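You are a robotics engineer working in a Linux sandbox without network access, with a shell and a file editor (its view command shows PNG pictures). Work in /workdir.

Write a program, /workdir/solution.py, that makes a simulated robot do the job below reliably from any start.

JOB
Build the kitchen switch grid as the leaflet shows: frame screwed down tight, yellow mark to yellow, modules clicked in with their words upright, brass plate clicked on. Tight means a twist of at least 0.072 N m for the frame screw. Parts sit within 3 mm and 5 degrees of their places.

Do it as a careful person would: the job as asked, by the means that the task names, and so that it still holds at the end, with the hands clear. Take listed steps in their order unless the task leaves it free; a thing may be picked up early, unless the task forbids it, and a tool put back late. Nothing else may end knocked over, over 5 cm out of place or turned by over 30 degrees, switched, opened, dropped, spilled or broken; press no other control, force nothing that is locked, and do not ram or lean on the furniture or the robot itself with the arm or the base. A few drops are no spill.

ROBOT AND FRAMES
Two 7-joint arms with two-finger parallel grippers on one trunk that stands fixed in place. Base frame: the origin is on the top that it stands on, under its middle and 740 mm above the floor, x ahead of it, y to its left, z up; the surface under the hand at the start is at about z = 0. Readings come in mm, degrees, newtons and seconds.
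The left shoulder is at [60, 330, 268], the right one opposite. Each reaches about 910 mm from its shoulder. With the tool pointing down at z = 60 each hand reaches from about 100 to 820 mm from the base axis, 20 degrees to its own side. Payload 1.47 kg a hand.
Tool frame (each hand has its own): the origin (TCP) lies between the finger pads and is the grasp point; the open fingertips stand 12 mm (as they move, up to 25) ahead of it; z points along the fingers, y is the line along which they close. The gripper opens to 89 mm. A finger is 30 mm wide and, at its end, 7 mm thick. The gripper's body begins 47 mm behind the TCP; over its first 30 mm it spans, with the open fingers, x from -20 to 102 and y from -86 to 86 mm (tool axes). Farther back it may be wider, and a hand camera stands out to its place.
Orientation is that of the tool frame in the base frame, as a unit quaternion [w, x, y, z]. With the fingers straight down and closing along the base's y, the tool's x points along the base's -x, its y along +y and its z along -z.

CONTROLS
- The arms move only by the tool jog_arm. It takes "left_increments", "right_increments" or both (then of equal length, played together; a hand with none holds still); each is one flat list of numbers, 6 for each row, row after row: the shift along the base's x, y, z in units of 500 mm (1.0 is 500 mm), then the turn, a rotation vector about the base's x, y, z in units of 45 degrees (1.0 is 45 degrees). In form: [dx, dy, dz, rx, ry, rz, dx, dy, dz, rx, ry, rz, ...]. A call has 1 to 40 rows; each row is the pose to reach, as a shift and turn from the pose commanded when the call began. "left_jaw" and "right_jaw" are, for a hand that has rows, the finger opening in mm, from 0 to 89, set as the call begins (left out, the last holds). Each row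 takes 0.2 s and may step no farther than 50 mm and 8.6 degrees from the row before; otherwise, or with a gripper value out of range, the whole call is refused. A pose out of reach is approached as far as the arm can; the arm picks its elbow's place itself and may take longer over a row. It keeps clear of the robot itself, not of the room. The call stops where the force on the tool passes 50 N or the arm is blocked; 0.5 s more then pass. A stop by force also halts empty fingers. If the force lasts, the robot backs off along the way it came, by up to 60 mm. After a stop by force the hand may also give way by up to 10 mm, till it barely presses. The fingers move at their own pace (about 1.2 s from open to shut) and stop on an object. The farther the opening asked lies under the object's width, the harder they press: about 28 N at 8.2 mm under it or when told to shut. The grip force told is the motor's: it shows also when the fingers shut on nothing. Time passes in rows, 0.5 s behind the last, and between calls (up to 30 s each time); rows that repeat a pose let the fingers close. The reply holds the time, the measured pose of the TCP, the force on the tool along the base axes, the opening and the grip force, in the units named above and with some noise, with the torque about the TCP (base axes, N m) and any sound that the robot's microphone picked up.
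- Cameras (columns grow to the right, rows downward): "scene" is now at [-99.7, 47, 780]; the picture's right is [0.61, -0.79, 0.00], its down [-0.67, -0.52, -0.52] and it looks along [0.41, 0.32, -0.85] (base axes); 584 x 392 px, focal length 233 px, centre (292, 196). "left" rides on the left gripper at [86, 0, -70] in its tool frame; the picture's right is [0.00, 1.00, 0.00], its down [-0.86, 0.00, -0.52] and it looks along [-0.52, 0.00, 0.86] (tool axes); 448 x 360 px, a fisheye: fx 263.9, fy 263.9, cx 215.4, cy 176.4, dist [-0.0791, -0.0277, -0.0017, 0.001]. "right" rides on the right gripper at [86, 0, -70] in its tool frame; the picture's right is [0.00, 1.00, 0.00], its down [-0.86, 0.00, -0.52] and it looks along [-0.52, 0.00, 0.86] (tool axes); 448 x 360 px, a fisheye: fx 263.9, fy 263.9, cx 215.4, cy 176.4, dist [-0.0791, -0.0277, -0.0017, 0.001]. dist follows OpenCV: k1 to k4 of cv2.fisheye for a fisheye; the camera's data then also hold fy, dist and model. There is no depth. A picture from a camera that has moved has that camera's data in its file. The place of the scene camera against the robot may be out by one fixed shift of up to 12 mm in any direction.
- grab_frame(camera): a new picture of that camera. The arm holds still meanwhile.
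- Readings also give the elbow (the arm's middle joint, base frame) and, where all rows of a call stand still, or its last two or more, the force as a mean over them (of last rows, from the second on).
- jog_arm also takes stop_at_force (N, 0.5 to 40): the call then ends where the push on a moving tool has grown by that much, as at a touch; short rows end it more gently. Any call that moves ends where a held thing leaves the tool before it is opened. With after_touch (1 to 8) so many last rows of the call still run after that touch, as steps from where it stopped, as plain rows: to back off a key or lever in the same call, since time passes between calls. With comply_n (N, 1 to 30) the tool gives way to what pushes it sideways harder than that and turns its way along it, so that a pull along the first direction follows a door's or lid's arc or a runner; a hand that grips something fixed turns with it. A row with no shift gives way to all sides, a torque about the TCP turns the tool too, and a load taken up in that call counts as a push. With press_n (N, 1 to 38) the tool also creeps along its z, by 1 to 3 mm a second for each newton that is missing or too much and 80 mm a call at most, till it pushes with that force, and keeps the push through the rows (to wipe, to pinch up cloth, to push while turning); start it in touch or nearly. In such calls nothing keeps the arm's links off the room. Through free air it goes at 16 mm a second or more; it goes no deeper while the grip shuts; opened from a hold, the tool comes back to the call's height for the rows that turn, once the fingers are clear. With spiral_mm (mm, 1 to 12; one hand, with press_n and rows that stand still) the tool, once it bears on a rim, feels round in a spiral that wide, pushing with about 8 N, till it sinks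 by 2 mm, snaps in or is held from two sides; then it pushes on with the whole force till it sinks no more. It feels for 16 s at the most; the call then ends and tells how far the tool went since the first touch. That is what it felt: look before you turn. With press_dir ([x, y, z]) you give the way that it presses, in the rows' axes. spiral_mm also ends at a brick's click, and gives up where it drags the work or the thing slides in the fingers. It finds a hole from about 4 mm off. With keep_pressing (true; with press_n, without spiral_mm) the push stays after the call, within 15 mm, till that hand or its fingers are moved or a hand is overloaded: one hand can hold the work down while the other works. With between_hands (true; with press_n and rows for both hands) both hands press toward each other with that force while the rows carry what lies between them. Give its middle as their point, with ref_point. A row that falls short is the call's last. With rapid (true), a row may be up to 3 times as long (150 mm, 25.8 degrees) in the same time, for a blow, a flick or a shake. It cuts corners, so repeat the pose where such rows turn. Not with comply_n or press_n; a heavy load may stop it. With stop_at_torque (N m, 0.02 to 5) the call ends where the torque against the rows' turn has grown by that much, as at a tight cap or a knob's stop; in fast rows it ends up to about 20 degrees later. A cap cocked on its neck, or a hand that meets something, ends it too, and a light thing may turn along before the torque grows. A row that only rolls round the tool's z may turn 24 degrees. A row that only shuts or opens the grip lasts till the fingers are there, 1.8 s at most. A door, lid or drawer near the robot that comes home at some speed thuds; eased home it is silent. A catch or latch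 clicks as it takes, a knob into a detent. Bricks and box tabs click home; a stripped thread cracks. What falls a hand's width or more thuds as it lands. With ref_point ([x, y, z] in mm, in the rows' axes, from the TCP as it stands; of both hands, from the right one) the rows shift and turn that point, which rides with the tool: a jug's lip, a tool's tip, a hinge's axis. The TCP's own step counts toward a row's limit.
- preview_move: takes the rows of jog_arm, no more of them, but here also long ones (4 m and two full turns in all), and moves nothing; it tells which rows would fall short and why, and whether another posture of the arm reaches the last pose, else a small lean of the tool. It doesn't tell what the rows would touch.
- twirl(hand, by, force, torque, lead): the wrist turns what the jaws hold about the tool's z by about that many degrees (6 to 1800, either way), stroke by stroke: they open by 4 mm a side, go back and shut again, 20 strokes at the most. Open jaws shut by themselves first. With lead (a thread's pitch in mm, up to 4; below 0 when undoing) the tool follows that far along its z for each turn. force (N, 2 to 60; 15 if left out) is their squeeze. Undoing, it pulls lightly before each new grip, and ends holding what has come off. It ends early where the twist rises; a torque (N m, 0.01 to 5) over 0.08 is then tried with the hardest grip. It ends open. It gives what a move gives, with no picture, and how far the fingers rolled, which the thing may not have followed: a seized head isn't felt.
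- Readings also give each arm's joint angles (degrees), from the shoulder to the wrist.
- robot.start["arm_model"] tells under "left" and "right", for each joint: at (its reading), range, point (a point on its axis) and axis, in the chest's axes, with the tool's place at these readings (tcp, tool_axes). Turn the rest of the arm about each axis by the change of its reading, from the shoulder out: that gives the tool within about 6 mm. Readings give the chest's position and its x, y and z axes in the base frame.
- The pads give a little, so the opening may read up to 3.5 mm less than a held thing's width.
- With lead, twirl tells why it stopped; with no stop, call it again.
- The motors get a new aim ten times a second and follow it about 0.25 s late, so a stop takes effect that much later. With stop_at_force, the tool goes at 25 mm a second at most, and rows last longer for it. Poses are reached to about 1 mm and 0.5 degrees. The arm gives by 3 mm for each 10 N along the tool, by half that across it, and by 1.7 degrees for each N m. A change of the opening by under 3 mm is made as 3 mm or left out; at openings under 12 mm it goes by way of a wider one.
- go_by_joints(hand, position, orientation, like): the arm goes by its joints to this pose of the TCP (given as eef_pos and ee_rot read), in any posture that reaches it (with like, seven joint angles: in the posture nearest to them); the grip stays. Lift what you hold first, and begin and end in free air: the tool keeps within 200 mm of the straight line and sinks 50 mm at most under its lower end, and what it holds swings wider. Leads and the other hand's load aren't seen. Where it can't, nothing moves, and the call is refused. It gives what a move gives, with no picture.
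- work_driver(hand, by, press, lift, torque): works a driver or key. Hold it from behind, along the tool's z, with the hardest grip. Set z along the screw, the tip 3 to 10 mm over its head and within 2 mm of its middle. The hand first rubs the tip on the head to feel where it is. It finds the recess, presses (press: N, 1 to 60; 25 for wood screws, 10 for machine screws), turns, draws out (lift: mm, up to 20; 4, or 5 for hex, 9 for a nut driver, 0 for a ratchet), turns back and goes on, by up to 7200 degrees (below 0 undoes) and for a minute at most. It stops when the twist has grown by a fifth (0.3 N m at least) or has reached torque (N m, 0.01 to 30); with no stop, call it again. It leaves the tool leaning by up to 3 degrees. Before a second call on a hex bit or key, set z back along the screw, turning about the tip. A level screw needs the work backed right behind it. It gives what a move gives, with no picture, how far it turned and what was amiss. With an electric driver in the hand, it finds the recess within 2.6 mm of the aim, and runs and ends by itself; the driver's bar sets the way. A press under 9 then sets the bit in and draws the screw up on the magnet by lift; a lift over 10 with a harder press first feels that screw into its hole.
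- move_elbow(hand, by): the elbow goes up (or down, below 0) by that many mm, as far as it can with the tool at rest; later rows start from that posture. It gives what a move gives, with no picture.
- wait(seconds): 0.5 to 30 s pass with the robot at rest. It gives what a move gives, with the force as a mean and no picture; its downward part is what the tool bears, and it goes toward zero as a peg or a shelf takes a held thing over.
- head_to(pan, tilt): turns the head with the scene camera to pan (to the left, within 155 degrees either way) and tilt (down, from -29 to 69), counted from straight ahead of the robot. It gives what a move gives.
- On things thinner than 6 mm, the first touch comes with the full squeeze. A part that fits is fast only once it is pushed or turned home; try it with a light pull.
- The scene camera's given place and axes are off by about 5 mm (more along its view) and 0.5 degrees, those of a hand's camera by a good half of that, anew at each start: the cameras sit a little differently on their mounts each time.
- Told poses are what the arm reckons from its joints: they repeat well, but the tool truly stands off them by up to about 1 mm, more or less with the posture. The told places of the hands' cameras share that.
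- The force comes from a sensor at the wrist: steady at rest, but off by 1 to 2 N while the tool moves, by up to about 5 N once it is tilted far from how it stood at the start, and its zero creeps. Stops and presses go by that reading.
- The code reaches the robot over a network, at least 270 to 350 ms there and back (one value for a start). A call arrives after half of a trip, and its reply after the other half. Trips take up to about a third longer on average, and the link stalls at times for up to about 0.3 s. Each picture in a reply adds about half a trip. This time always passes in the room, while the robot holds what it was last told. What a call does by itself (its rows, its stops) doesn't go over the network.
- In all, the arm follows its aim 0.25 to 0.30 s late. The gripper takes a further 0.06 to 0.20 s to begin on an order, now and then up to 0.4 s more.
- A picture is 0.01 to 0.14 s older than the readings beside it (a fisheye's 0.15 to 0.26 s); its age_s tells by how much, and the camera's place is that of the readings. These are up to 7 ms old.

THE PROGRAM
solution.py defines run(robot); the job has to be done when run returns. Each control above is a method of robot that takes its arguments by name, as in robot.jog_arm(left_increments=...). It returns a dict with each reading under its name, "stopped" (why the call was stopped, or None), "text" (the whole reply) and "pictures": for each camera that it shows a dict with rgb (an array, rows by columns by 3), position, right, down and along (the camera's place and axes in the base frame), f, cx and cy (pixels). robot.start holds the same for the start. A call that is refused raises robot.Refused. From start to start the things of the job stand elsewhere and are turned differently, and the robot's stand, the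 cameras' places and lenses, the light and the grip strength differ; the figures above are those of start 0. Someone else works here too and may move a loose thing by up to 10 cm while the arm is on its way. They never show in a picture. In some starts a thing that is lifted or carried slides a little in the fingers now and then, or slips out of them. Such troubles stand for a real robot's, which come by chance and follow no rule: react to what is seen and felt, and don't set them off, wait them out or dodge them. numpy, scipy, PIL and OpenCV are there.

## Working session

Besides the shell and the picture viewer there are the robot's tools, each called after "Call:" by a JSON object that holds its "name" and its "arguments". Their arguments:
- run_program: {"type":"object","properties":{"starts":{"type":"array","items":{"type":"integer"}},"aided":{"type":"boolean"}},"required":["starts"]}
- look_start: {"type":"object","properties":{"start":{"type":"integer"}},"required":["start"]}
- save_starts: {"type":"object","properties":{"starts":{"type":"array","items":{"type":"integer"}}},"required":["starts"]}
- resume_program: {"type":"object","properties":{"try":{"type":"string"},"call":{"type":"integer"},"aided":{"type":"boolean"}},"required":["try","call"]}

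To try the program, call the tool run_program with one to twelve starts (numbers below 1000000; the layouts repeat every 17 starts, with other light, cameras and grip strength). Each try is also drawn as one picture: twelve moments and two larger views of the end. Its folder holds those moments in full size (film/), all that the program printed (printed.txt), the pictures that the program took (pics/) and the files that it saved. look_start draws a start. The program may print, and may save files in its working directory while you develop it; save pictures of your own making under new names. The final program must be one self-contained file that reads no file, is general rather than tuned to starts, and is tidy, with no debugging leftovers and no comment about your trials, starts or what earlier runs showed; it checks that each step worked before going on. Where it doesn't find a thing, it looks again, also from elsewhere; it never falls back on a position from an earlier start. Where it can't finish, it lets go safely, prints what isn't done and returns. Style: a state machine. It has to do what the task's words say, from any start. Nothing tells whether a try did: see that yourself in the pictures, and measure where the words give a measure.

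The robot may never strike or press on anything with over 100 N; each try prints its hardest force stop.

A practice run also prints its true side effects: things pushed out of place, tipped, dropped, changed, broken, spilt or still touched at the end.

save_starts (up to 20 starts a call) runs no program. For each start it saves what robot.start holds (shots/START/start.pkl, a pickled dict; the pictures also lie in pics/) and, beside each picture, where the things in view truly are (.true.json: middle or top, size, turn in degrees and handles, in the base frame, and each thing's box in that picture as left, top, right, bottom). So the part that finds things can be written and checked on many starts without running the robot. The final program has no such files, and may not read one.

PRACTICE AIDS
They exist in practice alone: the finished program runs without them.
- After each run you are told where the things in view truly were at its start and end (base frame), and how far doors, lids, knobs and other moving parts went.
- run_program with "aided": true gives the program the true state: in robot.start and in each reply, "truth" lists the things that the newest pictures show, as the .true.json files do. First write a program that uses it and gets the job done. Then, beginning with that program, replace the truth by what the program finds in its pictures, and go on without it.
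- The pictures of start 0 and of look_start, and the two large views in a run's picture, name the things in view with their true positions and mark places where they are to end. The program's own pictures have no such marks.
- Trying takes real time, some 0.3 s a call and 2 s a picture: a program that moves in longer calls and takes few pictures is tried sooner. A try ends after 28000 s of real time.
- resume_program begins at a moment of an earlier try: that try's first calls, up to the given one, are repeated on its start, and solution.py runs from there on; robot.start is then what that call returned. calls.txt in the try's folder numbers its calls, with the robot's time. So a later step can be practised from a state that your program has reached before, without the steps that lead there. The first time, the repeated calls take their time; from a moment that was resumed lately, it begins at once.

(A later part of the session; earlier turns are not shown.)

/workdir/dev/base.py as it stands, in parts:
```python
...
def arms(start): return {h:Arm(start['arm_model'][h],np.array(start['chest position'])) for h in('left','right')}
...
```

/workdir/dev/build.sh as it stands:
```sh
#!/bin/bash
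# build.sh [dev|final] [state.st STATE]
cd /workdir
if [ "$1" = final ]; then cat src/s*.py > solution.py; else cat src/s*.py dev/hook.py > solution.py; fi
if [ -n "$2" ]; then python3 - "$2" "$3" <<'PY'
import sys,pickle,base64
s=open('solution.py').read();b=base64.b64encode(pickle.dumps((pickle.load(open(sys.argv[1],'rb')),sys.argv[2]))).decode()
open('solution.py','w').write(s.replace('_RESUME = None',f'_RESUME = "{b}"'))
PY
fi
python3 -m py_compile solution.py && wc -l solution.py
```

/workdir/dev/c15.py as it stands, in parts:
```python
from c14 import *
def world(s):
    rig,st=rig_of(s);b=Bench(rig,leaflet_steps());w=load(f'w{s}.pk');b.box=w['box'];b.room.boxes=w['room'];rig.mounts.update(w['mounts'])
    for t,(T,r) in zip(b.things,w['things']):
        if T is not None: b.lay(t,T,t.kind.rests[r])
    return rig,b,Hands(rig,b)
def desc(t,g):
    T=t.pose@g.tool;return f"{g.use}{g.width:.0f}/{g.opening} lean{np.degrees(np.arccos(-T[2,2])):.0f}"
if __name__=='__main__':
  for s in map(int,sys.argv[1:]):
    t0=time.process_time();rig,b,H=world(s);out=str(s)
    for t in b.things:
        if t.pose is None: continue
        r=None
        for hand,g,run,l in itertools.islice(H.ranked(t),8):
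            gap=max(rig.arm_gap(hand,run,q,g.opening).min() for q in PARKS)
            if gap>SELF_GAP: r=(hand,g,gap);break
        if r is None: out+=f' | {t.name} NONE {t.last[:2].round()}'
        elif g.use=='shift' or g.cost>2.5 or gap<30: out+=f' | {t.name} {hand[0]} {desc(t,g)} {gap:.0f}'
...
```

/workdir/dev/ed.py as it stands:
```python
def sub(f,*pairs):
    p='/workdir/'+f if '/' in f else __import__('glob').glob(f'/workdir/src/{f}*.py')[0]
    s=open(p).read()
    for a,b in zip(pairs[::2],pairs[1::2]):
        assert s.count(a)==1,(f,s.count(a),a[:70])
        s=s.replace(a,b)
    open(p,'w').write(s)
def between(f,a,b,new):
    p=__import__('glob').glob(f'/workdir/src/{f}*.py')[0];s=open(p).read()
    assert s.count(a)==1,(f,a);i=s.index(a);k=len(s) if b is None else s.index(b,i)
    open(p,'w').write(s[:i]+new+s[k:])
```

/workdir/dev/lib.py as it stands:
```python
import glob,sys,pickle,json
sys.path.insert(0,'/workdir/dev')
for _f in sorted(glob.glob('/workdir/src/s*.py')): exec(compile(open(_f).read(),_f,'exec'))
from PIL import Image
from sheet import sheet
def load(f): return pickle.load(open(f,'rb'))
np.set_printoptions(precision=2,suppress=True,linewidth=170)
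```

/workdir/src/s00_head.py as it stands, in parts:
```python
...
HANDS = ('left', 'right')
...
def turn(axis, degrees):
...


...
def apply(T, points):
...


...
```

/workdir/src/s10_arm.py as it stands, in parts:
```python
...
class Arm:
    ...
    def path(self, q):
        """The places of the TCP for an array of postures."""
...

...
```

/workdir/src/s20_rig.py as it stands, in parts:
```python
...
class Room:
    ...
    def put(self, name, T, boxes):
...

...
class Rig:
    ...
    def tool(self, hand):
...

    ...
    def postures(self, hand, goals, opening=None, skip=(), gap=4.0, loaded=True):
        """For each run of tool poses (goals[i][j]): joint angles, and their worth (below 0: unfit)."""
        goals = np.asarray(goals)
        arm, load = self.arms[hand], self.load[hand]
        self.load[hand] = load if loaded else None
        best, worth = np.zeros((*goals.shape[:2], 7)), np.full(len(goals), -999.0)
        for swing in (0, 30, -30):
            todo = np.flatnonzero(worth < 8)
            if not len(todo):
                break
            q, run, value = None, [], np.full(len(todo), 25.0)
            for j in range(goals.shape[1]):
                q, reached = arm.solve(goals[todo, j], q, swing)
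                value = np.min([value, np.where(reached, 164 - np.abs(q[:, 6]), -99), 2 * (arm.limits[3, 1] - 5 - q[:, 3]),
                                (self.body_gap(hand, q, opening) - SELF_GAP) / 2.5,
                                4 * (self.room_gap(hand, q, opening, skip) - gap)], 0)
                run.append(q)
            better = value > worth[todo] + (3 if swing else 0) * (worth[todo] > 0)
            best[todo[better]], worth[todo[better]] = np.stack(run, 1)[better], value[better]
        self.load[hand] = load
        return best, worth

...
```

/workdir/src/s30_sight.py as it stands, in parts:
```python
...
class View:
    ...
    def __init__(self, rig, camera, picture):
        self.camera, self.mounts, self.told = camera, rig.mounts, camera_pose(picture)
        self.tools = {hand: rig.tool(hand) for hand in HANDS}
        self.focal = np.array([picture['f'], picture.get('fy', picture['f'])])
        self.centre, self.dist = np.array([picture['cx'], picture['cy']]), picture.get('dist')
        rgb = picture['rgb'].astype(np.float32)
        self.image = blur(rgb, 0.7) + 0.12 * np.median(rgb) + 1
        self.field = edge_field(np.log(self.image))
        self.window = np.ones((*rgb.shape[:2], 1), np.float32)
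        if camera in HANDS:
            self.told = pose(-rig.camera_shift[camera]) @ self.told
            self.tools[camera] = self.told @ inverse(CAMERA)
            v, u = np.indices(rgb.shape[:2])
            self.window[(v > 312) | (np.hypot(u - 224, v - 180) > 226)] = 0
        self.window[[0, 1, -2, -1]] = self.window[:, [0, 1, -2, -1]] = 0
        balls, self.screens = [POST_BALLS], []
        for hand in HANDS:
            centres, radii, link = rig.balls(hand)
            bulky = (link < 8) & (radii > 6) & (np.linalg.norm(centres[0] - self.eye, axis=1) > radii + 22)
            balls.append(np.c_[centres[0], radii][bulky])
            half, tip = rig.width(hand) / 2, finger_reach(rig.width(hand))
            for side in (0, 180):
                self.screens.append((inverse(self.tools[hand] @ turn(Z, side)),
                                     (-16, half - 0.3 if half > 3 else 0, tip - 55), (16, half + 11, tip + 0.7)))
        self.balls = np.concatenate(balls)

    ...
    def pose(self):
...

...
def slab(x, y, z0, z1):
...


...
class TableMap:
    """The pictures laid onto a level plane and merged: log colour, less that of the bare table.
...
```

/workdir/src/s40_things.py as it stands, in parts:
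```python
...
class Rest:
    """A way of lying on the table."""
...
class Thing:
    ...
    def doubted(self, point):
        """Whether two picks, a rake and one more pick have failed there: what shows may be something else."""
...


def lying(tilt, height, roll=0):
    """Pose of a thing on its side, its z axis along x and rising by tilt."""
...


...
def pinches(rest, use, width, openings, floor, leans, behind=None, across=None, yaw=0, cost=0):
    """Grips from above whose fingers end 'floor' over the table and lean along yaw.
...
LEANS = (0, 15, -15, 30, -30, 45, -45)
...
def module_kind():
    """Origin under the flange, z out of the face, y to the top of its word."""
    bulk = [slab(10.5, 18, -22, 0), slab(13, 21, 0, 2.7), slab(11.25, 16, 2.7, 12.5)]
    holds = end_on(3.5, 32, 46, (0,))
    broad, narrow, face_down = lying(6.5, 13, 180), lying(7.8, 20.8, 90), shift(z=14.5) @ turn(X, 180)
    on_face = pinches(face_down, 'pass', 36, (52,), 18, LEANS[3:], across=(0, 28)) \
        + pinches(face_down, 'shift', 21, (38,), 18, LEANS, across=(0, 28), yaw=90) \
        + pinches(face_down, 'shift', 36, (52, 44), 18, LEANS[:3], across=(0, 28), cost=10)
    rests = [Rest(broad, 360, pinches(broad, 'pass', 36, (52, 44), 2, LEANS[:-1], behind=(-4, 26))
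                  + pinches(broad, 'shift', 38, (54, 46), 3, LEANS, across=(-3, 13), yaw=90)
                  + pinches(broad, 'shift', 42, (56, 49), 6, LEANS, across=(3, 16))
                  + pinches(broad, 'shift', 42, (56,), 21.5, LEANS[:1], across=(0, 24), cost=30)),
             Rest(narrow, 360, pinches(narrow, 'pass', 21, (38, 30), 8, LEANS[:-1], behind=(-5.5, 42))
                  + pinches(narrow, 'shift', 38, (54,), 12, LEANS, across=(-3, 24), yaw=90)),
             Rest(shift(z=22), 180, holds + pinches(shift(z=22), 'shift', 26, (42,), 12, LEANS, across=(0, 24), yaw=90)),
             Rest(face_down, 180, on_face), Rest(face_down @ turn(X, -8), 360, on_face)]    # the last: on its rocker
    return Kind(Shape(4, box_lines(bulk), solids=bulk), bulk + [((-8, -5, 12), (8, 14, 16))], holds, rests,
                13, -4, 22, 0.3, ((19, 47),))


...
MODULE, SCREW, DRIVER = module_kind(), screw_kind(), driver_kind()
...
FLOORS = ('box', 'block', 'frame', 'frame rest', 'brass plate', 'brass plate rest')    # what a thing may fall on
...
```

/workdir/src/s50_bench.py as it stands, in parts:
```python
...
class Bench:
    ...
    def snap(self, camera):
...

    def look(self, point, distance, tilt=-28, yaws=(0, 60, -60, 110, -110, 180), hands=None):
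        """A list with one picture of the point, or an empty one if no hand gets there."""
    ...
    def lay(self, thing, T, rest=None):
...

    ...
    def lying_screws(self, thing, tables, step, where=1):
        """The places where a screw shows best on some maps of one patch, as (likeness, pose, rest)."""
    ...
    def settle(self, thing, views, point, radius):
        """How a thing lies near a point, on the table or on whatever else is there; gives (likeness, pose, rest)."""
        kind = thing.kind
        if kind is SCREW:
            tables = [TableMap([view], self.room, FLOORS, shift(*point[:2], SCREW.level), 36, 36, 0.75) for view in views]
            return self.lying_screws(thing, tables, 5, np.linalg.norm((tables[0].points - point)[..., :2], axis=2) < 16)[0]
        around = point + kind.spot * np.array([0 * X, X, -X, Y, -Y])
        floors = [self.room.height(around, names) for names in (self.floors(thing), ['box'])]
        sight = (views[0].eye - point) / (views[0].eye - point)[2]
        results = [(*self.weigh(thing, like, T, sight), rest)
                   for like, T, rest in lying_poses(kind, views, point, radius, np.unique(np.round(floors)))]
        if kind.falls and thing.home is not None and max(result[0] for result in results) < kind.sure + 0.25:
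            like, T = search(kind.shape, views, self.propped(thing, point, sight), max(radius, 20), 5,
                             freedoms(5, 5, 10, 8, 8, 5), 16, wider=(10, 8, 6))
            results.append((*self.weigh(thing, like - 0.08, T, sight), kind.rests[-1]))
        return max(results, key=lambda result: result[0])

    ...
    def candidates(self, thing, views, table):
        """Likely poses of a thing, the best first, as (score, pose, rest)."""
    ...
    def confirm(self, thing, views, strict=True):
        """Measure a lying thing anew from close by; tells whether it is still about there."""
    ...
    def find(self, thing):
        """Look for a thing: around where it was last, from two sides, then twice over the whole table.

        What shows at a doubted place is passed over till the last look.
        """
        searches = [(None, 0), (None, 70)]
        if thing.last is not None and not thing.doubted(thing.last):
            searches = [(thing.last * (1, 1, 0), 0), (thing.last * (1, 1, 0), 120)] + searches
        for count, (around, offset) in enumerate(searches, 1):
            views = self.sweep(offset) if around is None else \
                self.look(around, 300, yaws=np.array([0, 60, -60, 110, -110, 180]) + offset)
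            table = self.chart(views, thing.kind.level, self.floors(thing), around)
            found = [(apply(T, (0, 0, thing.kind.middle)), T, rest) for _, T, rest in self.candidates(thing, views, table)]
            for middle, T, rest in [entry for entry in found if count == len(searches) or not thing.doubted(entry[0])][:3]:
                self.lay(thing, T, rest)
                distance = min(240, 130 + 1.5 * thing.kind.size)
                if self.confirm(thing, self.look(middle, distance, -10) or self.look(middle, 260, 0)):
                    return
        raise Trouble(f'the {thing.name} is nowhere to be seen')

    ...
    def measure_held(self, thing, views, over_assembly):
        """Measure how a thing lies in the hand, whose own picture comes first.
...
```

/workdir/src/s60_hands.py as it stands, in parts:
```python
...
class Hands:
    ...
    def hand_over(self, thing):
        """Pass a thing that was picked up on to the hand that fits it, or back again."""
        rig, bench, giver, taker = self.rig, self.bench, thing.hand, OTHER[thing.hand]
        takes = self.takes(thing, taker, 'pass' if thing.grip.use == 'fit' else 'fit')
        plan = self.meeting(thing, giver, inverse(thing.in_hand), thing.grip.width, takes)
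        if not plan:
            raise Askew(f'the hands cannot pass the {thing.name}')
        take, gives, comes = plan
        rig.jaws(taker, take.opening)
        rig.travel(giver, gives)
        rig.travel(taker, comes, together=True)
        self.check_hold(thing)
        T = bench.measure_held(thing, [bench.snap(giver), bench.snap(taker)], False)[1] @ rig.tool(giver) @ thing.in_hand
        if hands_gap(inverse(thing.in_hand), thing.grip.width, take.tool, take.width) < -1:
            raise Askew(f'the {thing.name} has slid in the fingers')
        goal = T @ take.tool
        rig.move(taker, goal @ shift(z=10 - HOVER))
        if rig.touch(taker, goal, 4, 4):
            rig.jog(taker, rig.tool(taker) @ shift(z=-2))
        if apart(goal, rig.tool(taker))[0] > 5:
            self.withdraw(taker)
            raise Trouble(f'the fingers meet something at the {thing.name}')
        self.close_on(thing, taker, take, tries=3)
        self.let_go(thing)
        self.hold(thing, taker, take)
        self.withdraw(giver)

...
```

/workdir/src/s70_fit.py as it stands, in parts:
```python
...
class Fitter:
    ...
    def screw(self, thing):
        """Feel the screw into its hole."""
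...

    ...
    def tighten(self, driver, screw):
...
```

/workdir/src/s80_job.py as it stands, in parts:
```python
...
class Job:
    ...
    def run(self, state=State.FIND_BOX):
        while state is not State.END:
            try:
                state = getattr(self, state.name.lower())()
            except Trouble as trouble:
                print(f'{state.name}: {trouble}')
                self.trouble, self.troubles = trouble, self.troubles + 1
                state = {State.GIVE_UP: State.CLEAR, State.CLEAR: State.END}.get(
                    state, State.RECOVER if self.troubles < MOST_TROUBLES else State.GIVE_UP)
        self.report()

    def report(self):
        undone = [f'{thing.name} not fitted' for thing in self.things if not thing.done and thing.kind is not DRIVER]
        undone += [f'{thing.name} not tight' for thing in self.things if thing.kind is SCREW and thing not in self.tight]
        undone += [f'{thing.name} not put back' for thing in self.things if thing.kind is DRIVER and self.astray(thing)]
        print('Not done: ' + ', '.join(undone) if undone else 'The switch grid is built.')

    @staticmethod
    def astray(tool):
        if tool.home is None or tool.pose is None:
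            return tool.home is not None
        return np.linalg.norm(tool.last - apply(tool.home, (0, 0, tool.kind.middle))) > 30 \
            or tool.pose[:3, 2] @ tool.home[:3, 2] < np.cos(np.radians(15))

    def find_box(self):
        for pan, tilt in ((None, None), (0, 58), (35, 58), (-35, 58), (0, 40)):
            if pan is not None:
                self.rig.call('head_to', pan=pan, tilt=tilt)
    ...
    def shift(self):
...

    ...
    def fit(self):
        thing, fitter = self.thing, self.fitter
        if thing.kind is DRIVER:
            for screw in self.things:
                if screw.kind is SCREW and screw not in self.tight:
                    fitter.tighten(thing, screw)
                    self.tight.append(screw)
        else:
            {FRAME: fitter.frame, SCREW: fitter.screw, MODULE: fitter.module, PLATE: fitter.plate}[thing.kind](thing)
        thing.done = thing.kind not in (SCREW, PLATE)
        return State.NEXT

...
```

```bash
cd /workdir && cat src/s70_fit.py
```

```text
# ---------------------------------------------------------------- fitting the parts

TIGHT = 0.2        # N m; well over the 0.072 that is asked and far from harming the thread
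PITCH = 0.7        # of the screws
SNAPPED = 6.5      # a module that has not snapped in yet stands higher than this over its seat


class Fitter:
    """The steps of the leaflet, each for a thing that a hand holds end-on."""

    def __init__(self, rig, bench, hands):
        self.rig, self.bench, self.hands = rig, bench, hands

    def side_view(self, hand, point):
        """The other hand's picture of a point, taken across this hand's own line of sight."""
        other, own = OTHER[hand], heading(-self.rig.tool(hand)[:3, 0])
        self.rig.jaws(other, 89)
        runs = [[eye_on(point, distance, own + yaw, tilt)] for distance, tilt in ((250, 25), (300, 20), (340, 5))
                for yaw in (90, -90, 65, -65, 115, -115, 40, -40, 140, -140)]
        try:
            self.rig.reach(other, runs, gap=25, together=True)
        except Refusal:
            return []
        return [self.bench.snap(other)]

    def come_over(self, thing, seat, above):
        """Carry a held thing to some way over its seat; gives the pose of the seat that suits the arm."""
        rig, bench, hand = self.rig, self.bench, thing.hand
        outward = bench.box[:3, 3] - rig.arms[hand].foot
        seats = sorted(bench.seats(thing.kind, seat), key=lambda T: -outward @ (T @ inverse(thing.in_hand))[:3, 0])
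        runs = [[shift(z=z) @ T @ inverse(thing.in_hand) for z in (above + 35, -5)] for T in seats]
        if rig.postures(hand, runs, skip=bench.built())[1].max() <= 0:
            raise Askew(f'the {hand} hand cannot fit the {thing.name} from this grip')
        seat = seats[rig.reach(hand, runs, skip=bench.built())]
        rig.move(hand, shift(z=above + 6) @ seat @ inverse(thing.in_hand))
        return seat

    def line_up(self, thing, place, above):
        """Bring a held thing to hang right over its seat; gives the tool's pose that would seat it."""
        rig, bench, hand = self.rig, self.bench, thing.hand
        seat = self.come_over(thing, place, above)
        goal = seat @ inverse(thing.in_hand)
        for _ in range(3):
            self.hands.check_hold(thing)
            views = [bench.snap(hand)] + self.side_view(hand, apply(seat, (0, 0, 15)))
            off = bench.measure_held(thing, views, True)[0]
            before, goal = goal, off @ seat @ inverse(thing.in_hand)
            if -goal[2, 2] < np.cos(np.radians(20)):
                raise Askew(f'the {thing.name} sits askew in the fingers')
            if not rig.allows(hand, shift(z=-12) @ goal):
                rig.park(OTHER[hand], rig.joints(hand))
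            rig.move(hand, shift(z=above) @ goal, 10)
            if np.less(apart(before, goal), (4, 3)).all():
                break
        return goal

    def feel_in(self, thing, goal, force, inside, stuck):
        """Lower a thing to a touch; feel round if it then stands more than 'inside' over its seat."""
        rig, hand = self.rig, thing.hand
        rig.touch(hand, shift(z=-4) @ goal, 3, 1.5)
        if rig.over(hand, goal) > inside:
            rig.jog(hand, hold=2, press_n=force, spiral_mm=3, press_dir=[0, 0, -1])
        if rig.over(hand, goal) > stuck:
            rig.ease(hand)
            self.hands.withdraw(hand, 40)
            raise Trouble(f'the {thing.name} does not go into its place')

    def click_home(self, hand, goal):
        """Press ever harder till it clicks, with all that the arm may give if need be."""
        rig = self.rig
        clicked = any(rig.press(hand, force, rows, give) for force, rows, give
                      in ((5, 3, 2), (14, 8, 2), (26, 8, 3), (38, 8, 3), (38, 8, 1.5)))
        for _ in range(0 if clicked else 3):
            reply = rig.jog(hand, rig.tool(hand) @ shift(z=1.2), hold=2, comply_n=2)
            clicked = clicks(reply)
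            if clicked or reply['stopped']:
                break
        return clicked and rig.over(hand, goal) < SNAPPED

    def stand_over(self, point, opening, yaws, above=14):
        """Bring the nearer hand, empty, over a point of the assembly; gives it and its pose with the tips there."""
        rig, tips = self.rig, point + finger_reach(opening) * Z
        trouble = None
        for hand in sorted(HANDS, key=lambda h: np.linalg.norm(rig.tool(h)[:3, 3] - tips)):
            rig.jaws(hand, opening)
            goals = sorted((down(tips, yaw) for yaw in yaws), key=lambda T: apart(T, rig.tool(hand))[1])
            try:
                goal = goals[rig.reach(hand, [[shift(z=35) @ T, T] for T in goals], skip=self.bench.built())]
                rig.move(hand, shift(z=above) @ goal)
                return hand, goal
            except Refusal as refusal:
                trouble = refusal
        raise trouble

    def frame(self, thing):
        hand = thing.hand
        self.feel_in(thing, self.line_up(thing, thing.seat, 20), 6, 2, 2.5)
        self.rig.ease(hand)
        self.hands.let_go(thing)
        self.hands.withdraw(hand, 110)
        self.bench.frame = self.bench.see_seated(thing, hand)
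        self.bench.lay(thing, self.bench.frame)

    def screw(self, thing):
        """Feel the screw into its hole."""
        goal = self.line_up(thing, thing.seat, 27)
        self.feel_in(thing, goal, 3, 4.5, 12)
        self.rig.ease(thing.hand)
        self.bench.lay(thing, goal @ thing.in_hand)
        self.hands.let_go(thing, 20)

    def run_down(self, screw):
        """Turn a screw that stands in its hole down with the fingers."""
        rig = self.rig
        hand = min(HANDS, key=lambda h: np.linalg.norm(rig.tool(h)[:3, 3] - screw.last))

        def upright(position):
            return down(position, heading(-rig.tool(hand)[:3, 0]))

        goal = upright(screw.pose[:3, 3] + finger_reach(20) * Z)
        if apart(goal, rig.tool(hand))[0] < 20:
            rig.move(hand, shift(z=8) @ goal, 3)
        else:
            hand, goal = self.stand_over(screw.pose[:3, 3], 20, range(0, 360, 45))
        rig.touch(hand, shift(z=-4) @ goal, 2, 1)
        goal = shift(z=rig.over(hand, goal)) @ goal
        rig.move(hand, shift(z=3) @ goal)
        if abs(rig.jaws(hand, 0) - screw.grip.width) > 2:
            rig.jaws(hand, 20)
            self.hands.withdraw(hand, 40)
            self.bench.forget(screw)
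            raise Trouble(f'the {screw.name} does not stand in its hole')
        for lead in (PITCH, PITCH / 10, PITCH / 10, PITCH / 10):    # lower down the fingers would meet the frame
            why = rig.call('twirl', hand=hand, by=950, force=15, lead=lead)['stopped'] or ''
            rig.aim[hand] = rig.tool(hand)
            if any(float(twist) > 0.04 for twist in re.findall(r'([\d.]+) N m', why)):
                break
            rig.move(hand, upright(goal[:3, 3] + 1.3 * Z))
        self.hands.withdraw(hand, 40)

    def tighten(self, driver, screw):
        rig, hand = self.rig, driver.hand
        for _ in range(4):
            goal = self.line_up(driver, np.add(screw.seat, (0, 0, 4)), 8)
            reply = rig.call('work_driver', hand=hand, by=2400, press=10, lift=4, torque=TIGHT)
            rig.aim[hand], low = rig.tool(hand), rig.over(hand, goal) < 2.5
            rig.move(hand, shift(z=30) @ rig.tool(hand), 10)
            if 'twist' in (reply['stopped'] or '') and low:
                return
        raise Trouble(f'the {screw.name} does not come tight')

    def module(self, thing):
        rig, hand = self.rig, thing.hand
        goal = self.line_up(thing, thing.seat, 28)
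        if word_below(thing, self.bench.snap(hand), rig.tool(hand) @ thing.in_hand) < 0:
            thing.in_hand = thing.in_hand @ turn(Z, 180)
            self.hands.withdraw(hand, 35)
            goal = self.line_up(thing, thing.seat, 28)
        self.feel_in(thing, goal, 8, 18, 18)
        clicked = self.click_home(hand, goal)
        rig.ease(hand)
        if not clicked and not (rig.touch(hand, shift(z=8) @ rig.tool(hand), 4) and rig.over(hand, goal) < SNAPPED):
            self.hands.withdraw(hand, 40)
            raise Trouble(f'the {thing.name} does not click in')
        self.hands.let_go(thing, 42)
        self.bench.lay(thing, self.bench.seats(MODULE, thing.seat)[0])
        self.hands.withdraw(hand)

    def plate(self, thing):
        """Let the plate down over the modules' heads."""
        hand = thing.hand
        goal = self.line_up(thing, thing.seat, 24)
        self.rig.touch(hand, goal, 3, 1)
        self.hands.let_go(thing, 44)
        self.bench.lay(thing, goal @ thing.in_hand)
        self.hands.withdraw(hand, 40)

    def press_plate(self, thing):
        """Push on the plate's middle with shut fingers; if it lies on the heads, drag and rub it into place first."""
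        rig, lying = self.rig, flat(*thing.pose[:2, 3], heading(thing.pose[:3, 0]))
        seat = min(self.bench.seats(PLATE, thing.seat), key=lambda T: apart(T, lying)[1])
        lying[2, 3] = seat[2, 3]
        hand, start = self.stand_over(lying[:3, 3], 0, heading(lying[:3, 0]) + np.array([0, 180]), 22)
        goal = seat @ inverse(lying) @ start
        self.bench.forget(thing)
        rig.touch(hand, shift(z=-2) @ start, 3, 1)
        rig.press(hand, 4, 3)
        if rig.over(hand, goal) > 4:
            rig.jog(hand, shift(z=rig.over(hand, goal)) @ goal, 1.5, 2, press_n=5)
        for radius in (1.0, 2.0, 3.0):
            if rig.over(hand, goal) > 4:
                rig.rub(hand, radius, 5)
        clicked = rig.over(hand, goal) < 4 and self.click_home(hand, goal)
        self.hands.withdraw(hand, 110)
        if not clicked:
            raise Trouble('the plate does not click on')
        self.bench.lay(thing, self.bench.see_seated(thing, hand))
```

```bash
cd /workdir && cat > dev/e47.py <<'EOF'
import sys; sys.path.insert(0,'/workdir/dev')
from ed import *
sub('s20',"""                value = np.min([value, np.where(reached, 164 - np.abs(q[:, 6]), -99), 2 * (arm.limits[3, 1] - 5 - q[:, 3]),
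""","""                value = np.min([value, np.where(reached, 164 - np.abs(q[:, 6]), -99),
                                2 * (arm.limits[3, 1] - 5 - q[:, 3]),
""")
sub('s40',"""    broad, narrow, face_down = lying(6.5, 13, 180), lying(7.8, 20.8, 90), shift(z=14.5) @ turn(X, 180)
""","""    broad, narrow = lying(6.5, 13, 180), lying(7.8, 20.8, 90)
    face_up, face_down = shift(z=22), shift(z=14.5) @ turn(X, 180)
""","""             Rest(shift(z=22), 180, holds + pinches(shift(z=22), 'shift', 26, (42,), 12, LEANS, across=(0, 24), yaw=90)),
""","""             Rest(face_up, 180, holds + pinches(face_up, 'shift', 26, (42,), 12, LEANS, across=(0, 24), yaw=90)),
""")
sub('s50',"""        for hand in HANDS:
            self.room.put(hand + ' foot', pose(rig.arms[hand].foot),
                          [slab(66, 36, 0, 24), slab(36, 66, 0, 24), slab(55, 55, 0, 24), ((-100, -25, 0), (0, 25, 50))])
""","""        foot = [slab(66, 36, 0, 24), slab(36, 66, 0, 24), slab(55, 55, 0, 24), ((-100, -25, 0), (0, 25, 50))]
        for hand in HANDS:
            self.room.put(hand + ' foot', pose(rig.arms[hand].foot), foot)
""","""            tables = [TableMap([view], self.room, FLOORS, shift(*point[:2], SCREW.level), 36, 36, 0.75) for view in views]
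            return self.lying_screws(thing, tables, 5, np.linalg.norm((tables[0].points - point)[..., :2], axis=2) < 16)[0]
""","""            middle = shift(*point[:2], SCREW.level)
            tables = [TableMap([view], self.room, FLOORS, middle, 36, 36, 0.75) for view in views]
            near = np.linalg.norm((tables[0].points - point)[..., :2], axis=2) < 16
            return self.lying_screws(thing, tables, 5, near)[0]
""","""            found = [(apply(T, (0, 0, thing.kind.middle)), T, rest) for _, T, rest in self.candidates(thing, views, table)]
            for middle, T, rest in [entry for entry in found if count == len(searches) or not thing.doubted(entry[0])][:3]:
                self.lay(thing, T, rest)
                distance = min(240, 130 + 1.5 * thing.kind.size)
                if self.confirm(thing, self.look(middle, distance, -10) or self.look(middle, 260, 0)):
""","""            found = [(T, rest) for _, T, rest in self.candidates(thing, views, table)
                     if count == len(searches) or not thing.doubted(apply(T, (0, 0, thing.kind.middle)))]
            for T, rest in found[:3]:
                self.lay(thing, T, rest)
                distance = min(240, 130 + 1.5 * thing.kind.size)
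                if self.confirm(thing, self.look(thing.last, distance, -10) or self.look(thing.last, 260, 0)):
""")
sub('s60',"""        T = bench.measure_held(thing, [bench.snap(giver), bench.snap(taker)], False)[1] @ rig.tool(giver) @ thing.in_hand
""","""        off = bench.measure_held(thing, [bench.snap(giver), bench.snap(taker)], False)[1]
""","""        goal = T @ take.tool
""","""        goal = off @ rig.tool(giver) @ thing.in_hand @ take.tool
""")
sub('s80',"""        undone += [f'{thing.name} not tight' for thing in self.things if thing.kind is SCREW and thing not in self.tight]
""","""        undone += [f'{screw.name} not tight' for screw in self.loose_screws()]
""","""    @staticmethod
    def astray(tool):
""","""    def loose_screws(self):
        return [thing for thing in self.things if thing.kind is SCREW and thing not in self.tight]

    @staticmethod
    def astray(tool):
""","""            for screw in self.things:
                if screw.kind is SCREW and screw not in self.tight:
                    fitter.tighten(thing, screw)
                    self.tight.append(screw)
""","""            for screw in self.loose_screws():
                fitter.tighten(thing, screw)
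                self.tight.append(screw)
""","""            except Trouble as trouble:
""","""            except (Trouble, ValueError, IndexError) as trouble:    # the last two: a picture made no sense
""")
EOF
python3 dev/e47.py && awk 'length>120{print FILENAME":"FNR": "$0}' src/*.py; cat dev/hook.py; cat src/s30_sight.py
```

```text
# ---- development hooks (never part of the final program)
import pickle as _pk, time as _time, traceback as _tb, base64 as _b64
_log = open('log.txt', 'w')
_S = dict(n=0, job=None, truth={}, k=0)
def _say(*a):
    print(*a, file=_log, flush=True)
def _r(v, d=1): return np.round(np.asarray(v, float), d).tolist()
def _err(A, B):
    D = inverse(B) @ A; return _r(np.r_[D[:3, 3], np.degrees(Rotation.from_matrix(D[:3, :3]).as_rotvec())])
_call = Rig.call
def _call2(self, control, **k):
    try: r = _call(self, control, **k)
    except Trouble as e:
        _say('   REFUSED', control, e); raise
    _S['n'] += 1
    if control == 'preview_move':
        _say(f"  {_S['n']} preview", r['text'][:200]); return r
    if control == 'grab_frame':
        _S['truth'] = r.get('truth'); return r
    h = k.get('hand') or ('left' if 'left_increments' in k else 'right')
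    o = {a: (round(b, 2) if isinstance(b, float) else b) for a, b in k.items() if a not in ('hand', 'position', 'orientation', 'like') and 'incr' not in a}
    if h + '_increments' in k: o['d'] = _r(np.array(k[h + '_increments'][-6:]) * [500, 500, 500, 45, 45, 45])
    extra = [l for l in r['text'].split('\n') if not l.startswith(('left_', 'right_', 'chest', 'head', 't:', 'stopped', 'truth', 'stops so', 'left joints', 'right joints'))]
    _say(f"  {_S['n']} t{r['t']:.0f} {control[:5]} {h[0]}", o, _r(r[h + '_eef_pos']), 'F', r[h + '_force'], 'Tz', r[h + '_ft_torque'][2], 'w', r[h + '_grip_width'], (r['stopped'] or '')[:110], *([_r(r[h + '_joint angles'], 0)] if control == 'twirl' else []), ' '.join(extra)[:260])
    return r
Rig.call = _call2
def _state(job):
    ts = job.things; ks = lambda t: (t.kind.rests.index(t.rest) if t.rest in t.kind.rests else None)
    return dict(things=[dict(pose=t.pose, rest=ks(t), last=t.last, home=t.home, hand=t.hand, in_hand=t.in_hand, done=t.done,
                             grip=t.grip and dict(vars(t.grip))) for t in ts], boxes=job.rig.room.boxes, mounts=dict(job.rig.mounts),
                camera_shift=job.rig.camera_shift, aim=dict(job.rig.aim), load=dict(job.rig.load), pit=dict(job.rig.pit), box=job.bench.box, leaflet=job.bench.leaflet,
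                frame=job.bench.frame, tight=[ts.index(t) for t in job.tight], cur=ts.index(job.thing) if job.thing else None,
                arms={h: vars(a) for h, a in job.rig.arms.items()},
                read={k: v for k, v in job.rig.now.items() if k not in ('pictures', 'text', 'truth', 'arm_model')})
def _restore(job, d):
    for t, e in zip(job.things, d['things']):
        vars(t).update(e); t.rest = None if e['rest'] is None else t.kind.rests[e['rest']]; t.grip = e['grip'] and Grip(**e['grip'])
    rig, b = job.rig, job.bench
    rig.room.boxes = d['boxes']; rig.mounts.update(d['mounts']); rig.camera_shift = d['camera_shift']; rig.aim = dict(d['aim']); rig.load = dict(d['load']); rig.pit = dict(d.get('pit') or dict.fromkeys(HANDS))
    for h in HANDS: vars(rig.arms[h]).update(d['arms'][h])
    b.box, b.leaflet, b.frame = d['box'], d['leaflet'], d['frame']; job.tight = [job.things[i] for i in d['tight']]
    job.thing = None if d['cur'] is None else job.things[d['cur']]; job.surveyed = True
_snap = Bench.snap
def _snap2(self, camera):
    pic = self.rig.call('grab_frame', camera=camera)['pictures'][camera]
    d = dict(pic); d.update(cam=camera, truth=_S['truth'], state=_state(_S['job'])); d['read'] = d['state']['read']
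    _pk.dump(d, open(f"v{_S['n']:04d}_{_S['tag']}.pkl", 'wb')); _say(f"  {_S['n']} snap {camera}")
    return View(self.rig, camera, pic)
Bench.snap = _snap2
def _wrap_state(name):
    f = getattr(Job, name)
    def g(self):
        _S['job'], _S['tag'] = self, name + ('_' + self.thing.name.replace(' ', '') if self.thing else '')
        if name != 'next':
            _say(f"== {_S['tag']} call {_S['n']} cpu {_time.process_time():.0f}")
            _pk.dump(_state(self), open(f"s{_S['n']:04d}_{_S['tag']}.st", 'wb'))
        try: return f(self)
        except Trouble as e:
            _say('!! TROUBLE', type(e).__name__, e); raise
        except Exception:
            _say(_tb.format_exc()); print(_tb.format_exc()[-500:]); return State.END
    setattr(Job, name, g)
for _s in State:
    if _s is not State.END: _wrap_state(_s.name.lower())
_settle = Bench.settle
def _settle2(self, thing, views, point, *a):
    r = _settle(self, thing, views, point, *a); kind = thing.kind
    if self.things[0].home is not None or len(views) == 1: _say('   settle', round(r[0], 2), 'rest', kind.rests.index(r[2]), _r(apply(r[1], (0, 0, kind.middle)) - point), round(heading((r[1] @ inverse(r[2].pose))[:3, 0])))
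    return r
Bench.settle = _settle2
_mh = Bench.measure_held
def _mh2(self, thing, views, over):
    before = thing.in_hand; r = _mh(self, thing, views, over); tool = views[0].tools[thing.hand]; T = tool @ thing.in_hand
    p = thing.grip.tool
    _say('   held', 'vs nominal', _err(thing.in_hand @ p, pose()), 'change', _err(thing.in_hand, before), 'offs', [_r(apply(o, T[:3, 3]) - T[:3, 3]) + [round(heading(o[:3, 0]), 2)] for o in r],
         'like', [round(float(likeness(thing.kind.shape, [v], o @ inverse(r[0]) @ T)[0]), 2) for v, o in zip(views, r)])
    return r
Bench.measure_held = _mh2
_wb = word_below
def word_below(*a):
    r = _wb(*a); _say('   word', round(float(r), 2)); return r
_pick = Hands.hover
def _hover(self, thing):
    h, g, l = _pick(self, thing); T = thing.pose @ g.tool
    _say('   grip', h, g.use, g.width, g.opening, 'lean', round(float(np.degrees(np.arccos(min(1, -T[2, 2]))))), _r(thing.last), l); return h, g, l
Hands.hover = _hover
_RESUME = None
def run(robot):
    if _RESUME:
        d, first = _pk.loads(_b64.b64decode(_RESUME))
        class _Arm(Arm):
            def __init__(self, *a): self.foot = np.zeros(3)
        globals()['Arm'] = _Arm
        st = robot.start; st.setdefault('arm_model', dict.fromkeys(HANDS))
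        for k, v in d['read'].items(): st.setdefault(k, v)
        pics = st.setdefault('pictures', {})
        for h in HANDS: pics.setdefault(h, dict(right=X, down=Y, along=Z, position=X))
        job = Job(robot); _restore(job, d)
        if first.endswith('!'):
            t0, nx = job.thing, job.next
            job.next = lambda: State.END if t0.hand and t0.grip.use == 'fit' and _S['n'] > 3 else nx()
        job.run(State[first.rstrip('!')])
    else:
        job = Job(robot); job.run()
    print('sim', job.rig.now['t'], 'calls', _S['n'])


# ---------------------------------------------------------------- pictures and edge models

EDGE = 0.035       # step in log brightness per pixel that counts as half an edge


def sample(image, uv):
    spots = np.asarray(uv, np.float32).reshape(-1, 1, 2)
    values = [cv2.remap(image, spots[i:i + 30000], None, cv2.INTER_LINEAR, borderMode=cv2.BORDER_REPLICATE)
              for i in range(0, len(spots), 30000)]
    return np.concatenate(values or [np.zeros((0, image.shape[2]))]).reshape(*uv.shape[:-1], image.shape[2])


def blur(image, sigma):
    return cv2.GaussianBlur(image, (0, 0), sigma)


def edge_field(tone, step=EDGE):
    """Per pixel: how surely an edge runs there, times the cosine and sine of twice its direction."""
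    gx, gy = cv2.Sobel(tone, -1, 1, 0, scale=1 / 8), cv2.Sobel(tone, -1, 0, 1, scale=1 / 8)
    xx, yy, xy = (gx * gx).mean(2), (gy * gy).mean(2), (gx * gy).mean(2)
    return np.dstack([yy - xx, -2 * xy]) / (xx + yy + step ** 2)[..., None]


def doubled(directions):
    u, v = np.moveaxis(unit(directions), -1, 0)
    return np.stack([u * u - v * v, 2 * u * v], -1)


def through_box(points, eye, low, high):
    """Where the lines from the points (0) to the eye (1) enter and leave a box."""
    way = eye - points + 1e-9
    a, b = (low - points) / way, (high - points) / way
    return np.maximum(np.minimum(a, b).max(-1), 0), np.minimum(np.maximum(a, b).min(-1), 1)


class View:
    """One picture with its lens, its camera's pose and the parts of the robot that hide things in it."""

    def __init__(self, rig, camera, picture):
        self.camera, self.mounts, self.told = camera, rig.mounts, camera_pose(picture)
        self.tools = {hand: rig.tool(hand) for hand in HANDS}
        self.focal = np.array([picture['f'], picture.get('fy', picture['f'])])
        self.centre, self.dist = np.array([picture['cx'], picture['cy']]), picture.get('dist')
        rgb = picture['rgb'].astype(np.float32)
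        self.image = blur(rgb, 0.7) + 0.12 * np.median(rgb) + 1
        self.field = edge_field(np.log(self.image))
        self.window = np.ones((*rgb.shape[:2], 1), np.float32)
        if camera in HANDS:
            self.told = pose(-rig.camera_shift[camera]) @ self.told
            self.tools[camera] = self.told @ inverse(CAMERA)
            v, u = np.indices(rgb.shape[:2])
            self.window[(v > 312) | (np.hypot(u - 224, v - 180) > 226)] = 0
        self.window[[0, 1, -2, -1]] = self.window[:, [0, 1, -2, -1]] = 0
        balls, self.screens = [POST_BALLS], []
        for hand in HANDS:
            centres, radii, link = rig.balls(hand)
            bulky = (link < 8) & (radii > 6) & (np.linalg.norm(centres[0] - self.eye, axis=1) > radii + 22)
            balls.append(np.c_[centres[0], radii][bulky])
            half, tip = rig.width(hand) / 2, finger_reach(rig.width(hand))
            for side in (0, 180):
                self.screens.append((inverse(self.tools[hand] @ turn(Z, side)),
                                     (-16, half - 0.3 if half > 3 else 0, tip - 55), (16, half + 11, tip + 0.7)))
        self.balls = np.concatenate(balls)

    def hide(self, T, boxes):
        """The same view with what lies behind these boxes left out."""
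        view = copy.copy(self)
        view.screens = self.screens + [(inverse(T), low, high) for low, high in boxes]
        return view

    @property
    def pose(self):
        return self.told @ self.mounts[self.camera]

    @property
    def eye(self):
        return self.pose[:3, 3]

    def project(self, points):
        p = apply(inverse(self.pose), points)
        if self.dist is None:
            return p[..., :2] / np.maximum(p[..., 2:], 1) * self.focal + self.centre
        off = np.hypot(p[..., :1], p[..., 1:2]) + 1e-9
        angle = np.minimum(np.arctan2(off, p[..., 2:]), 1.25)
        bent = angle * np.polyval([*self.dist[::-1], 1], angle * angle)
        return p[..., :2] * bent / off * self.focal + self.centre

    def sees(self, points, room=None):
        """Which of the points are in the picture with nothing of the robot or the room before them."""
        seen = sample(self.window, self.project(points))[:, 0] > 0.99
        points, eye = points[seen], self.eye
        rays, centres = unit(points - eye), self.balls[:, :3] - eye
        depth = rays @ centres.T
        free = ~((depth > 0) & ((centres ** 2).sum(1) - depth ** 2 < self.balls[:, 3] ** 2)
                 & (depth - self.balls[:, 3] < np.linalg.norm(points - eye, axis=1)[:, None])).any(1)
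        boxes = [(inverse(T), -half, half) for parts in room.boxes.values() for T, half in parts] if room else []
        for T, low, high in self.screens + boxes:
            enter, leave = through_box(apply(T, points), apply(T, eye), low, high)
            free &= enter >= leave
        seen[seen] = free
        return seen

    def edge_points(self, points, tangents, reach):
        """The picture's edge nearest to each projected point: place, normal and strength."""
        uv = self.project(points)
        along = unit(self.project(points + 0.5 * tangents) - uv)
        normal = along[:, ::-1] * (-1, 1)
        offsets = span(-reach - 1, reach + 1, 0.25)
        profile = sample(self.image, uv[:, None, None] + offsets[:, None, None] * normal[:, None, None]
                         + np.array([[-1], [0], [1]]) * along[:, None, None]).mean(2)
        slope = np.sqrt(((profile[:, 4:] - profile[:, :-4]) ** 2).mean(2)) / profile.mean((1, 2))[:, None]
        before, at, after = slope[:, :-2], slope[:, 1:-1], slope[:, 2:]
        merit = np.where((at >= before) & (at >= after), np.sqrt(at), 0) * np.exp(-(offsets[3:-3] / reach) ** 2)
        best = np.arange(len(uv)), merit.argmax(1)
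        fine = (before - after)[best] / np.minimum((before - 2 * at + after)[best], -1e-6) / 8
        found = uv + normal * (offsets[3:-3][best[1]] + np.clip(fine, -0.2, 0.2))[:, None]
        return found, normal, at[best] * (merit[best] > 0)


def slab(x, y, z0, z1):
    return (-x, -y, z0), (x, y, z1)


def outline(x0, x1, y0, y1, z):
    corners = [(x0, y0, z), (x1, y0, z), (x1, y1, z), (x0, y1, z)]
    return list(zip(corners, corners[1:] + corners[:1]))


def box_lines(boxes):
    lines = []
    for (x0, y0, z0), (x1, y1, z1) in boxes:
        bottom, top = outline(x0, x1, y0, y1, z0), outline(x0, x1, y0, y1, z1)
        lines += bottom + top + [(a[0], b[0]) for a, b in zip(bottom, top)]
    return lines


class Shape:
    """A thing's edges in its own frame: lines, level rings (x, y, z, radius) and rods (z0, z1, radius)."""

    def __init__(self, step, lines=(), rings=(), rods=(), solids=()):
        self.step, self.rods, self.solids = step, rods, solids
        pieces = [self.stroke(a, b) for a, b in lines]
        for x, y, z, radius in rings:
            a = np.linspace(0, 2 * np.pi, max(8, int(6.3 * radius / step)), endpoint=False)
            c, s = np.cos(a), np.sin(a)
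            pieces.append(np.c_[x + radius * c, y + radius * s, z + 0 * a, -s, c, 0 * a])
        self.marks = np.concatenate(pieces)

    def stroke(self, a, b):
        way = np.subtract(b, a, dtype=float)
        count = round(np.linalg.norm(way) / self.step)
        return np.c_[a + np.outer((np.arange(count) + 0.5) / max(count, 1), way), np.tile(unit(way), (count, 1))]

    def edges(self, view, T):
        """Points and tangents, in the thing's frame, of the edges that the view shows at this pose."""
        eye = apply(inverse(T), view.eye)
        side = unit(np.cross(Z, eye))
        marks = np.concatenate([self.marks] + [self.stroke(s * r * side + z0 * Z, s * r * side + z1 * Z)
                                               for z0, z1, r in self.rods for s in (-1, 1)])
        points, way = marks[:, :3], eye - marks[:, :3]
        seen = np.linalg.norm(np.cross(unit(way), marks[:, 3:]), axis=1) > 0.35
        for low, high in self.solids:
            enter, leave = through_box(points, eye, np.add(low, 0.2), np.subtract(high, 0.2))
            seen &= enter >= leave
        for z0, z1, radius in self.rods:
            enter, leave = through_box(points, eye, (-999, -999, z0 + 0.2), (999, 999, z1 - 0.2))
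            nearest = np.clip(-(points * way)[:, :2].sum(1) / ((way[:, :2] ** 2).sum(1) + 1e-9), enter, leave)
            seen &= (enter >= leave) | (np.hypot(*(points + nearest[:, None] * way)[:, :2].T) > 0.9 * radius)
        seen[seen] = view.sees(apply(T, points[seen]))
        return points[seen], marks[seen, 3:]


def likeness(shape, views, T, offsets=((0, 0, 0),), fields=None):
    """How well the pictures show the shape's edges (1: all of them) at the pose plus each offset."""
    total, count = np.zeros(len(offsets)), 0.15 * len(shape.marks)
    for view, field in zip(views, fields or [view.field for view in views]):
        points, tangents = shape.edges(view, T)
        points, tangents = apply(T, points), tangents @ T[:3, :3].T
        wanted = doubled(view.project(points + tangents) - view.project(points))
        total += (sample(field, view.project(points + np.asarray(offsets)[:, None])) * wanted).sum((1, 2))
        count += len(points)
    return total / count


def nudge(twist):
    return pose(twist[:3], cv2.Rodrigues(np.radians(twist[3:]))[0])


def adjust(sights, place, count, reaches):
    """Find the unknowns x, each likely within 1, for which the poses place(x) put edges on edges.

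    A sight is a view and a function that gives the edges which it shows at a pose.
    """
    def misses(x):
        return np.concatenate([((view.project(apply(T, points)) - found) * normal).sum(1)
                               for T, (view, points, found, normal, _) in zip(place(x), seen)])

    x = np.zeros(count)
    for reach in reaches:
        seen = []
        for T, (view, edges) in zip(place(x), sights):
            points, tangents = edges(view, T)
            seen.append((view, points, *view.edge_points(apply(T, points), tangents @ T[:3, :3].T, reach)))
        strength = np.concatenate([entry[-1] for entry in seen])
        miss, start = misses(x), x
        slopes = np.transpose([misses(x + 0.01 * dx) - miss for dx in np.eye(count)]) / 0.01
        for scale in np.geomspace(reach, max(0.4, reach / 5), 6):
            weight = strength / (strength + EDGE) / (1 + ((miss + slopes @ (x - start)) / scale) ** 2)
            weighted = slopes.T * weight
            x = np.linalg.solve(weighted @ slopes + np.eye(count), weighted @ (slopes @ start - miss))
    return place(x)


def fit(shape, views, T, freedom, reaches=(3, 2, 1.5)):
    """Refine a pose; the rows of freedom are its likely errors, as shifts and turns in the thing's frame."""
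    return adjust([(view, shape.edges) for view in views], lambda x: [T @ nudge(x @ freedom)] * len(views),
                  len(freedom), reaches)[0]


def freedoms(*sizes, axes=np.eye(3)):
    """Likely errors along and about three axes (columns, in the thing's frame); zero sizes are left out."""
    return (np.kron(np.eye(2), axes.T) * np.array(sizes)[:, None])[np.nonzero(sizes)]


def search(shape, views, poses, radius, step, freedom, keep=4, plane=(X, Y), wider=()):
    """Try each pose at all offsets in a plane, refine the best (first with wider reaches); gives (likeness, pose)."""
    offsets = np.array(list(itertools.product(span(-radius, radius, step), repeat=2))) @ np.array(plane)
    pixels = [step * view.focal[0] / np.linalg.norm(poses[0][:3, 3] - view.eye) for view in views]
    fields = [blur(view.field, 0.2 + size / 2) for view, size in zip(views, pixels)]
    scores = np.array([likeness(shape, views, T, offsets, fields) for T in poses])
    results = []
    for i in np.argsort(-scores.max(1))[:keep]:
        start = pose(offsets[scores[i].argmax()]) @ poses[i]
        T = fit(shape, views, start, freedom, (*wider, 1.5 + max(pixels), 2, 1.5))
        results.append((likeness(shape, views, T)[0], T))
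    return max(results, key=lambda result: result[0])


class TableMap:
    """The pictures laid onto a level plane and merged: log colour, less that of the bare table.

    Over the things named as floors, the plane is raised by their height.
    """

    def __init__(self, views, room, floors, T, half_x, half_y, cell):
        self.cell, self.axes = cell, T[:3, :3]
        xs, ys = span(-half_x, half_x, cell), span(-half_y, half_y, cell)
        self.points = apply(T, np.dstack([*np.meshgrid(xs, ys), np.zeros((len(ys), len(xs)))]))
        # How far what stands 1 mm over the plane seems to be shifted on it.
        self.slant = np.mean([(T[:3, 3] - view.eye) / (view.eye[2] - T[2, 3]) for view in views] or [-Z], 0) + Z
        self.floor = room.height(self.points, floors)
        self.points[..., 2] += self.floor
        size, coarse = (len(xs), len(ys)), (len(xs) // 4, len(ys) // 4)
        probes = cv2.resize(self.points, coarse)
        total, self.weight = np.zeros(self.points.shape, np.float32), np.zeros(size[::-1], np.float32)
        for view in views:
            seen = view.sees(probes.reshape(-1, 3), room).reshape(coarse[::-1])
            if seen.sum() < 50:
                continue
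            tone = np.log(sample(view.image, view.project(self.points)))
            small = cv2.resize(tone, coarse, interpolation=cv2.INTER_AREA)
            steep = (view.eye - probes)[..., 2] / np.linalg.norm(view.eye - probes, axis=2)
            table = np.median(small[seen & (steep >= np.median(steep[seen]))], 0)
            for tolerance in (0.25, 0.15, 0.1):
                off = small - table
                bare = seen * np.exp(-(off ** 2).mean(2) / tolerance ** 2 - off.var(2) / 0.04 ** 2)
                bare = bare.astype(np.float32)[..., None]
                table = (blur(bare * small, 12 / cell) + 1e-3 * table) / (blur(bare, 12 / cell)[..., None] + 1e-3)
            weight = (cv2.resize(np.float32(seen), size) > 0.99) \
                * cv2.resize(steep ** 4 * (300 / (view.eye[2] - T[2, 3])) ** 2, size)
            total += weight[..., None] * (tone - cv2.resize(table, size))
            self.weight += weight
        self.colour = total / (self.weight[..., None] + 1e-4)

    def peaks(self, merit, count, apart_by):
        """The best places of a merit map, as (merit, index)."""
        merit, found = merit.copy(), []
        for _ in range(count):
            i = np.unravel_index(merit.argmax(), merit.shape)
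            found.append((float(merit[i]), i))
            merit[np.linalg.norm(self.points - self.points[i], axis=2) < apart_by] = -1
        return found
```

```bash
cd /workdir && dev/build.sh final && python3 -m pyflakes solution.py 2>&1 | head; head -30 dev/m1.py; timeout 500 python3 dev/m1.py 0 5 2>&1 | tail -20; cp -r src bak/src_047
```

```text
2192 solution.py
python3.13: No module named pyflakes
from c15 import *
import lib
class Mock:
    class Refused(Exception): pass
    def __init__(s,n):
        s.start=load(f'/workdir/shots/{n}/start.pkl');s.now=dict(s.start)
        s.A={h:Arm(s.start['arm_model'][h],np.array(s.start['chest position'])) for h in HANDS};s.n=0;s.want=0;s.go=0;s.min={}
    def q(s,h): return np.array(s.now[h+'_joint angles'])
    def set(s,h,q):
        T=s.A[h].tcp(q);x,y,z,w=Rotation.from_matrix(T[:3,:3]).as_quat();s.now=dict(s.now);s.n+=1
        s.now.update({h+'_eef_pos':list(T[:3,3]),h+'_ee_rot':[w,x,y,z],h+'_joint angles':list(q),'stopped':None,'text':'snap','t':s.n});return s.now
    def go_by_joints(s,hand,position,orientation,like): s.go+=1;return s.set(hand,np.array(like))
    def jog_arm(s,**k):
        h='left' if 'left_increments' in k else 'right';r=np.array(k[h+'_increments'][-6:]);T=s.A[h].tcp(s.q(h))
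        G=pose(T[:3,3]+r[:3]*500,cv2.Rodrigues(np.radians(r[3:]*45))[0]@T[:3,:3]);q,ok=s.A[h].solve([G],s.q(h))
        if not ok[0]: print('   jog unreachable',h,G[:3,3],q[0].round())
        s.set(h,q[0])
        if h+'_jaw' in k: s.now[h+'_grip_width']=k[h+'_jaw'] or s.want;s.want=0
        return s.now
    def twirl(s,hand,**k): return dict(s.now,stopped='twist 0.1 N m')
    def work_driver(s,hand,**k): s.jog_arm(**{hand+'_increments':[0,0,-10/500,0,0,0]});return dict(s.now,stopped='twist')
    def wait(s,**k): return s.now
    def preview_move(s,**k): return dict(text='ok',stopped=None)
class FV:
    def __init__(s,rig,c): s.camera=c
Bench.snap=lambda self,c:FV(self.rig,c)
Bench.confirm=lambda self,t,v:bool(v)
Bench.measure_held=lambda self,t,v,o:([pose()]*len(v),(o and len(v)<2 and print('   no side view',t.name)))[0]
import builtins
G=Bench.__init__.__globals__
Traceback (most recent call last):
  File "/workdir/dev/m1.py", line 50, in <module>
    t0=time.process_time();m=Mock(s);j=Job(m);b=j.bench;w=load(f'w{s}.pk');b.box=w['box'];b.room.boxes=w['room'];j.surveyed=True
                                                          ~~~~^^^^^^^^^^^^
  File "/workdir/dev/lib.py", line 6, in load
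    def load(f): return pickle.load(open(f,'rb'))
                                    ~~~~^^^^^^^^
FileNotFoundError: [Errno 2] No such file or directory: 'w0.pk'
```

```bash
cd /workdir/dev && timeout 550 python3 m2.py 0 5 2>&1 | tail -20
```

```text
Traceback (most recent call last):
  File "/workdir/dev/m2.py", line 22, in <module>
    j.run(State.NEXT);print(s,'cpu',round(time.process_time()-t0),b.box[:2,3].round(),' '.join(f'{n}:{l}/{d}/{e}' for n,l,d,e in E),'|',sum(e[3] for e in E if e[0][0]!='s'),flush=True);E.clear()
    ~~~~~^^^^^^^^^^^^
  File "/workdir/src/s80_job.py", line 41, in run
    state = getattr(self, state.name.lower())()
  File "/workdir/src/s80_job.py", line 116, in pick
    self.hands.pick(self.thing)
    ~~~~~~~~~~~~~~~^^^^^^^^^^^^
  File "/workdir/src/s60_hands.py", line 182, in pick
    if not self.bench.confirm(thing, views, strict=thing.tries_at(thing.last) < 2):
           ~~~~~~~~~~~~~~~~~~^^^^^^^^^^^^^^^^^^^^^^^^^^^^^^^^^^^^^^^^^^^^^^^^^^^^^
TypeError: <lambda>() got an unexpected keyword argument 'strict'
```

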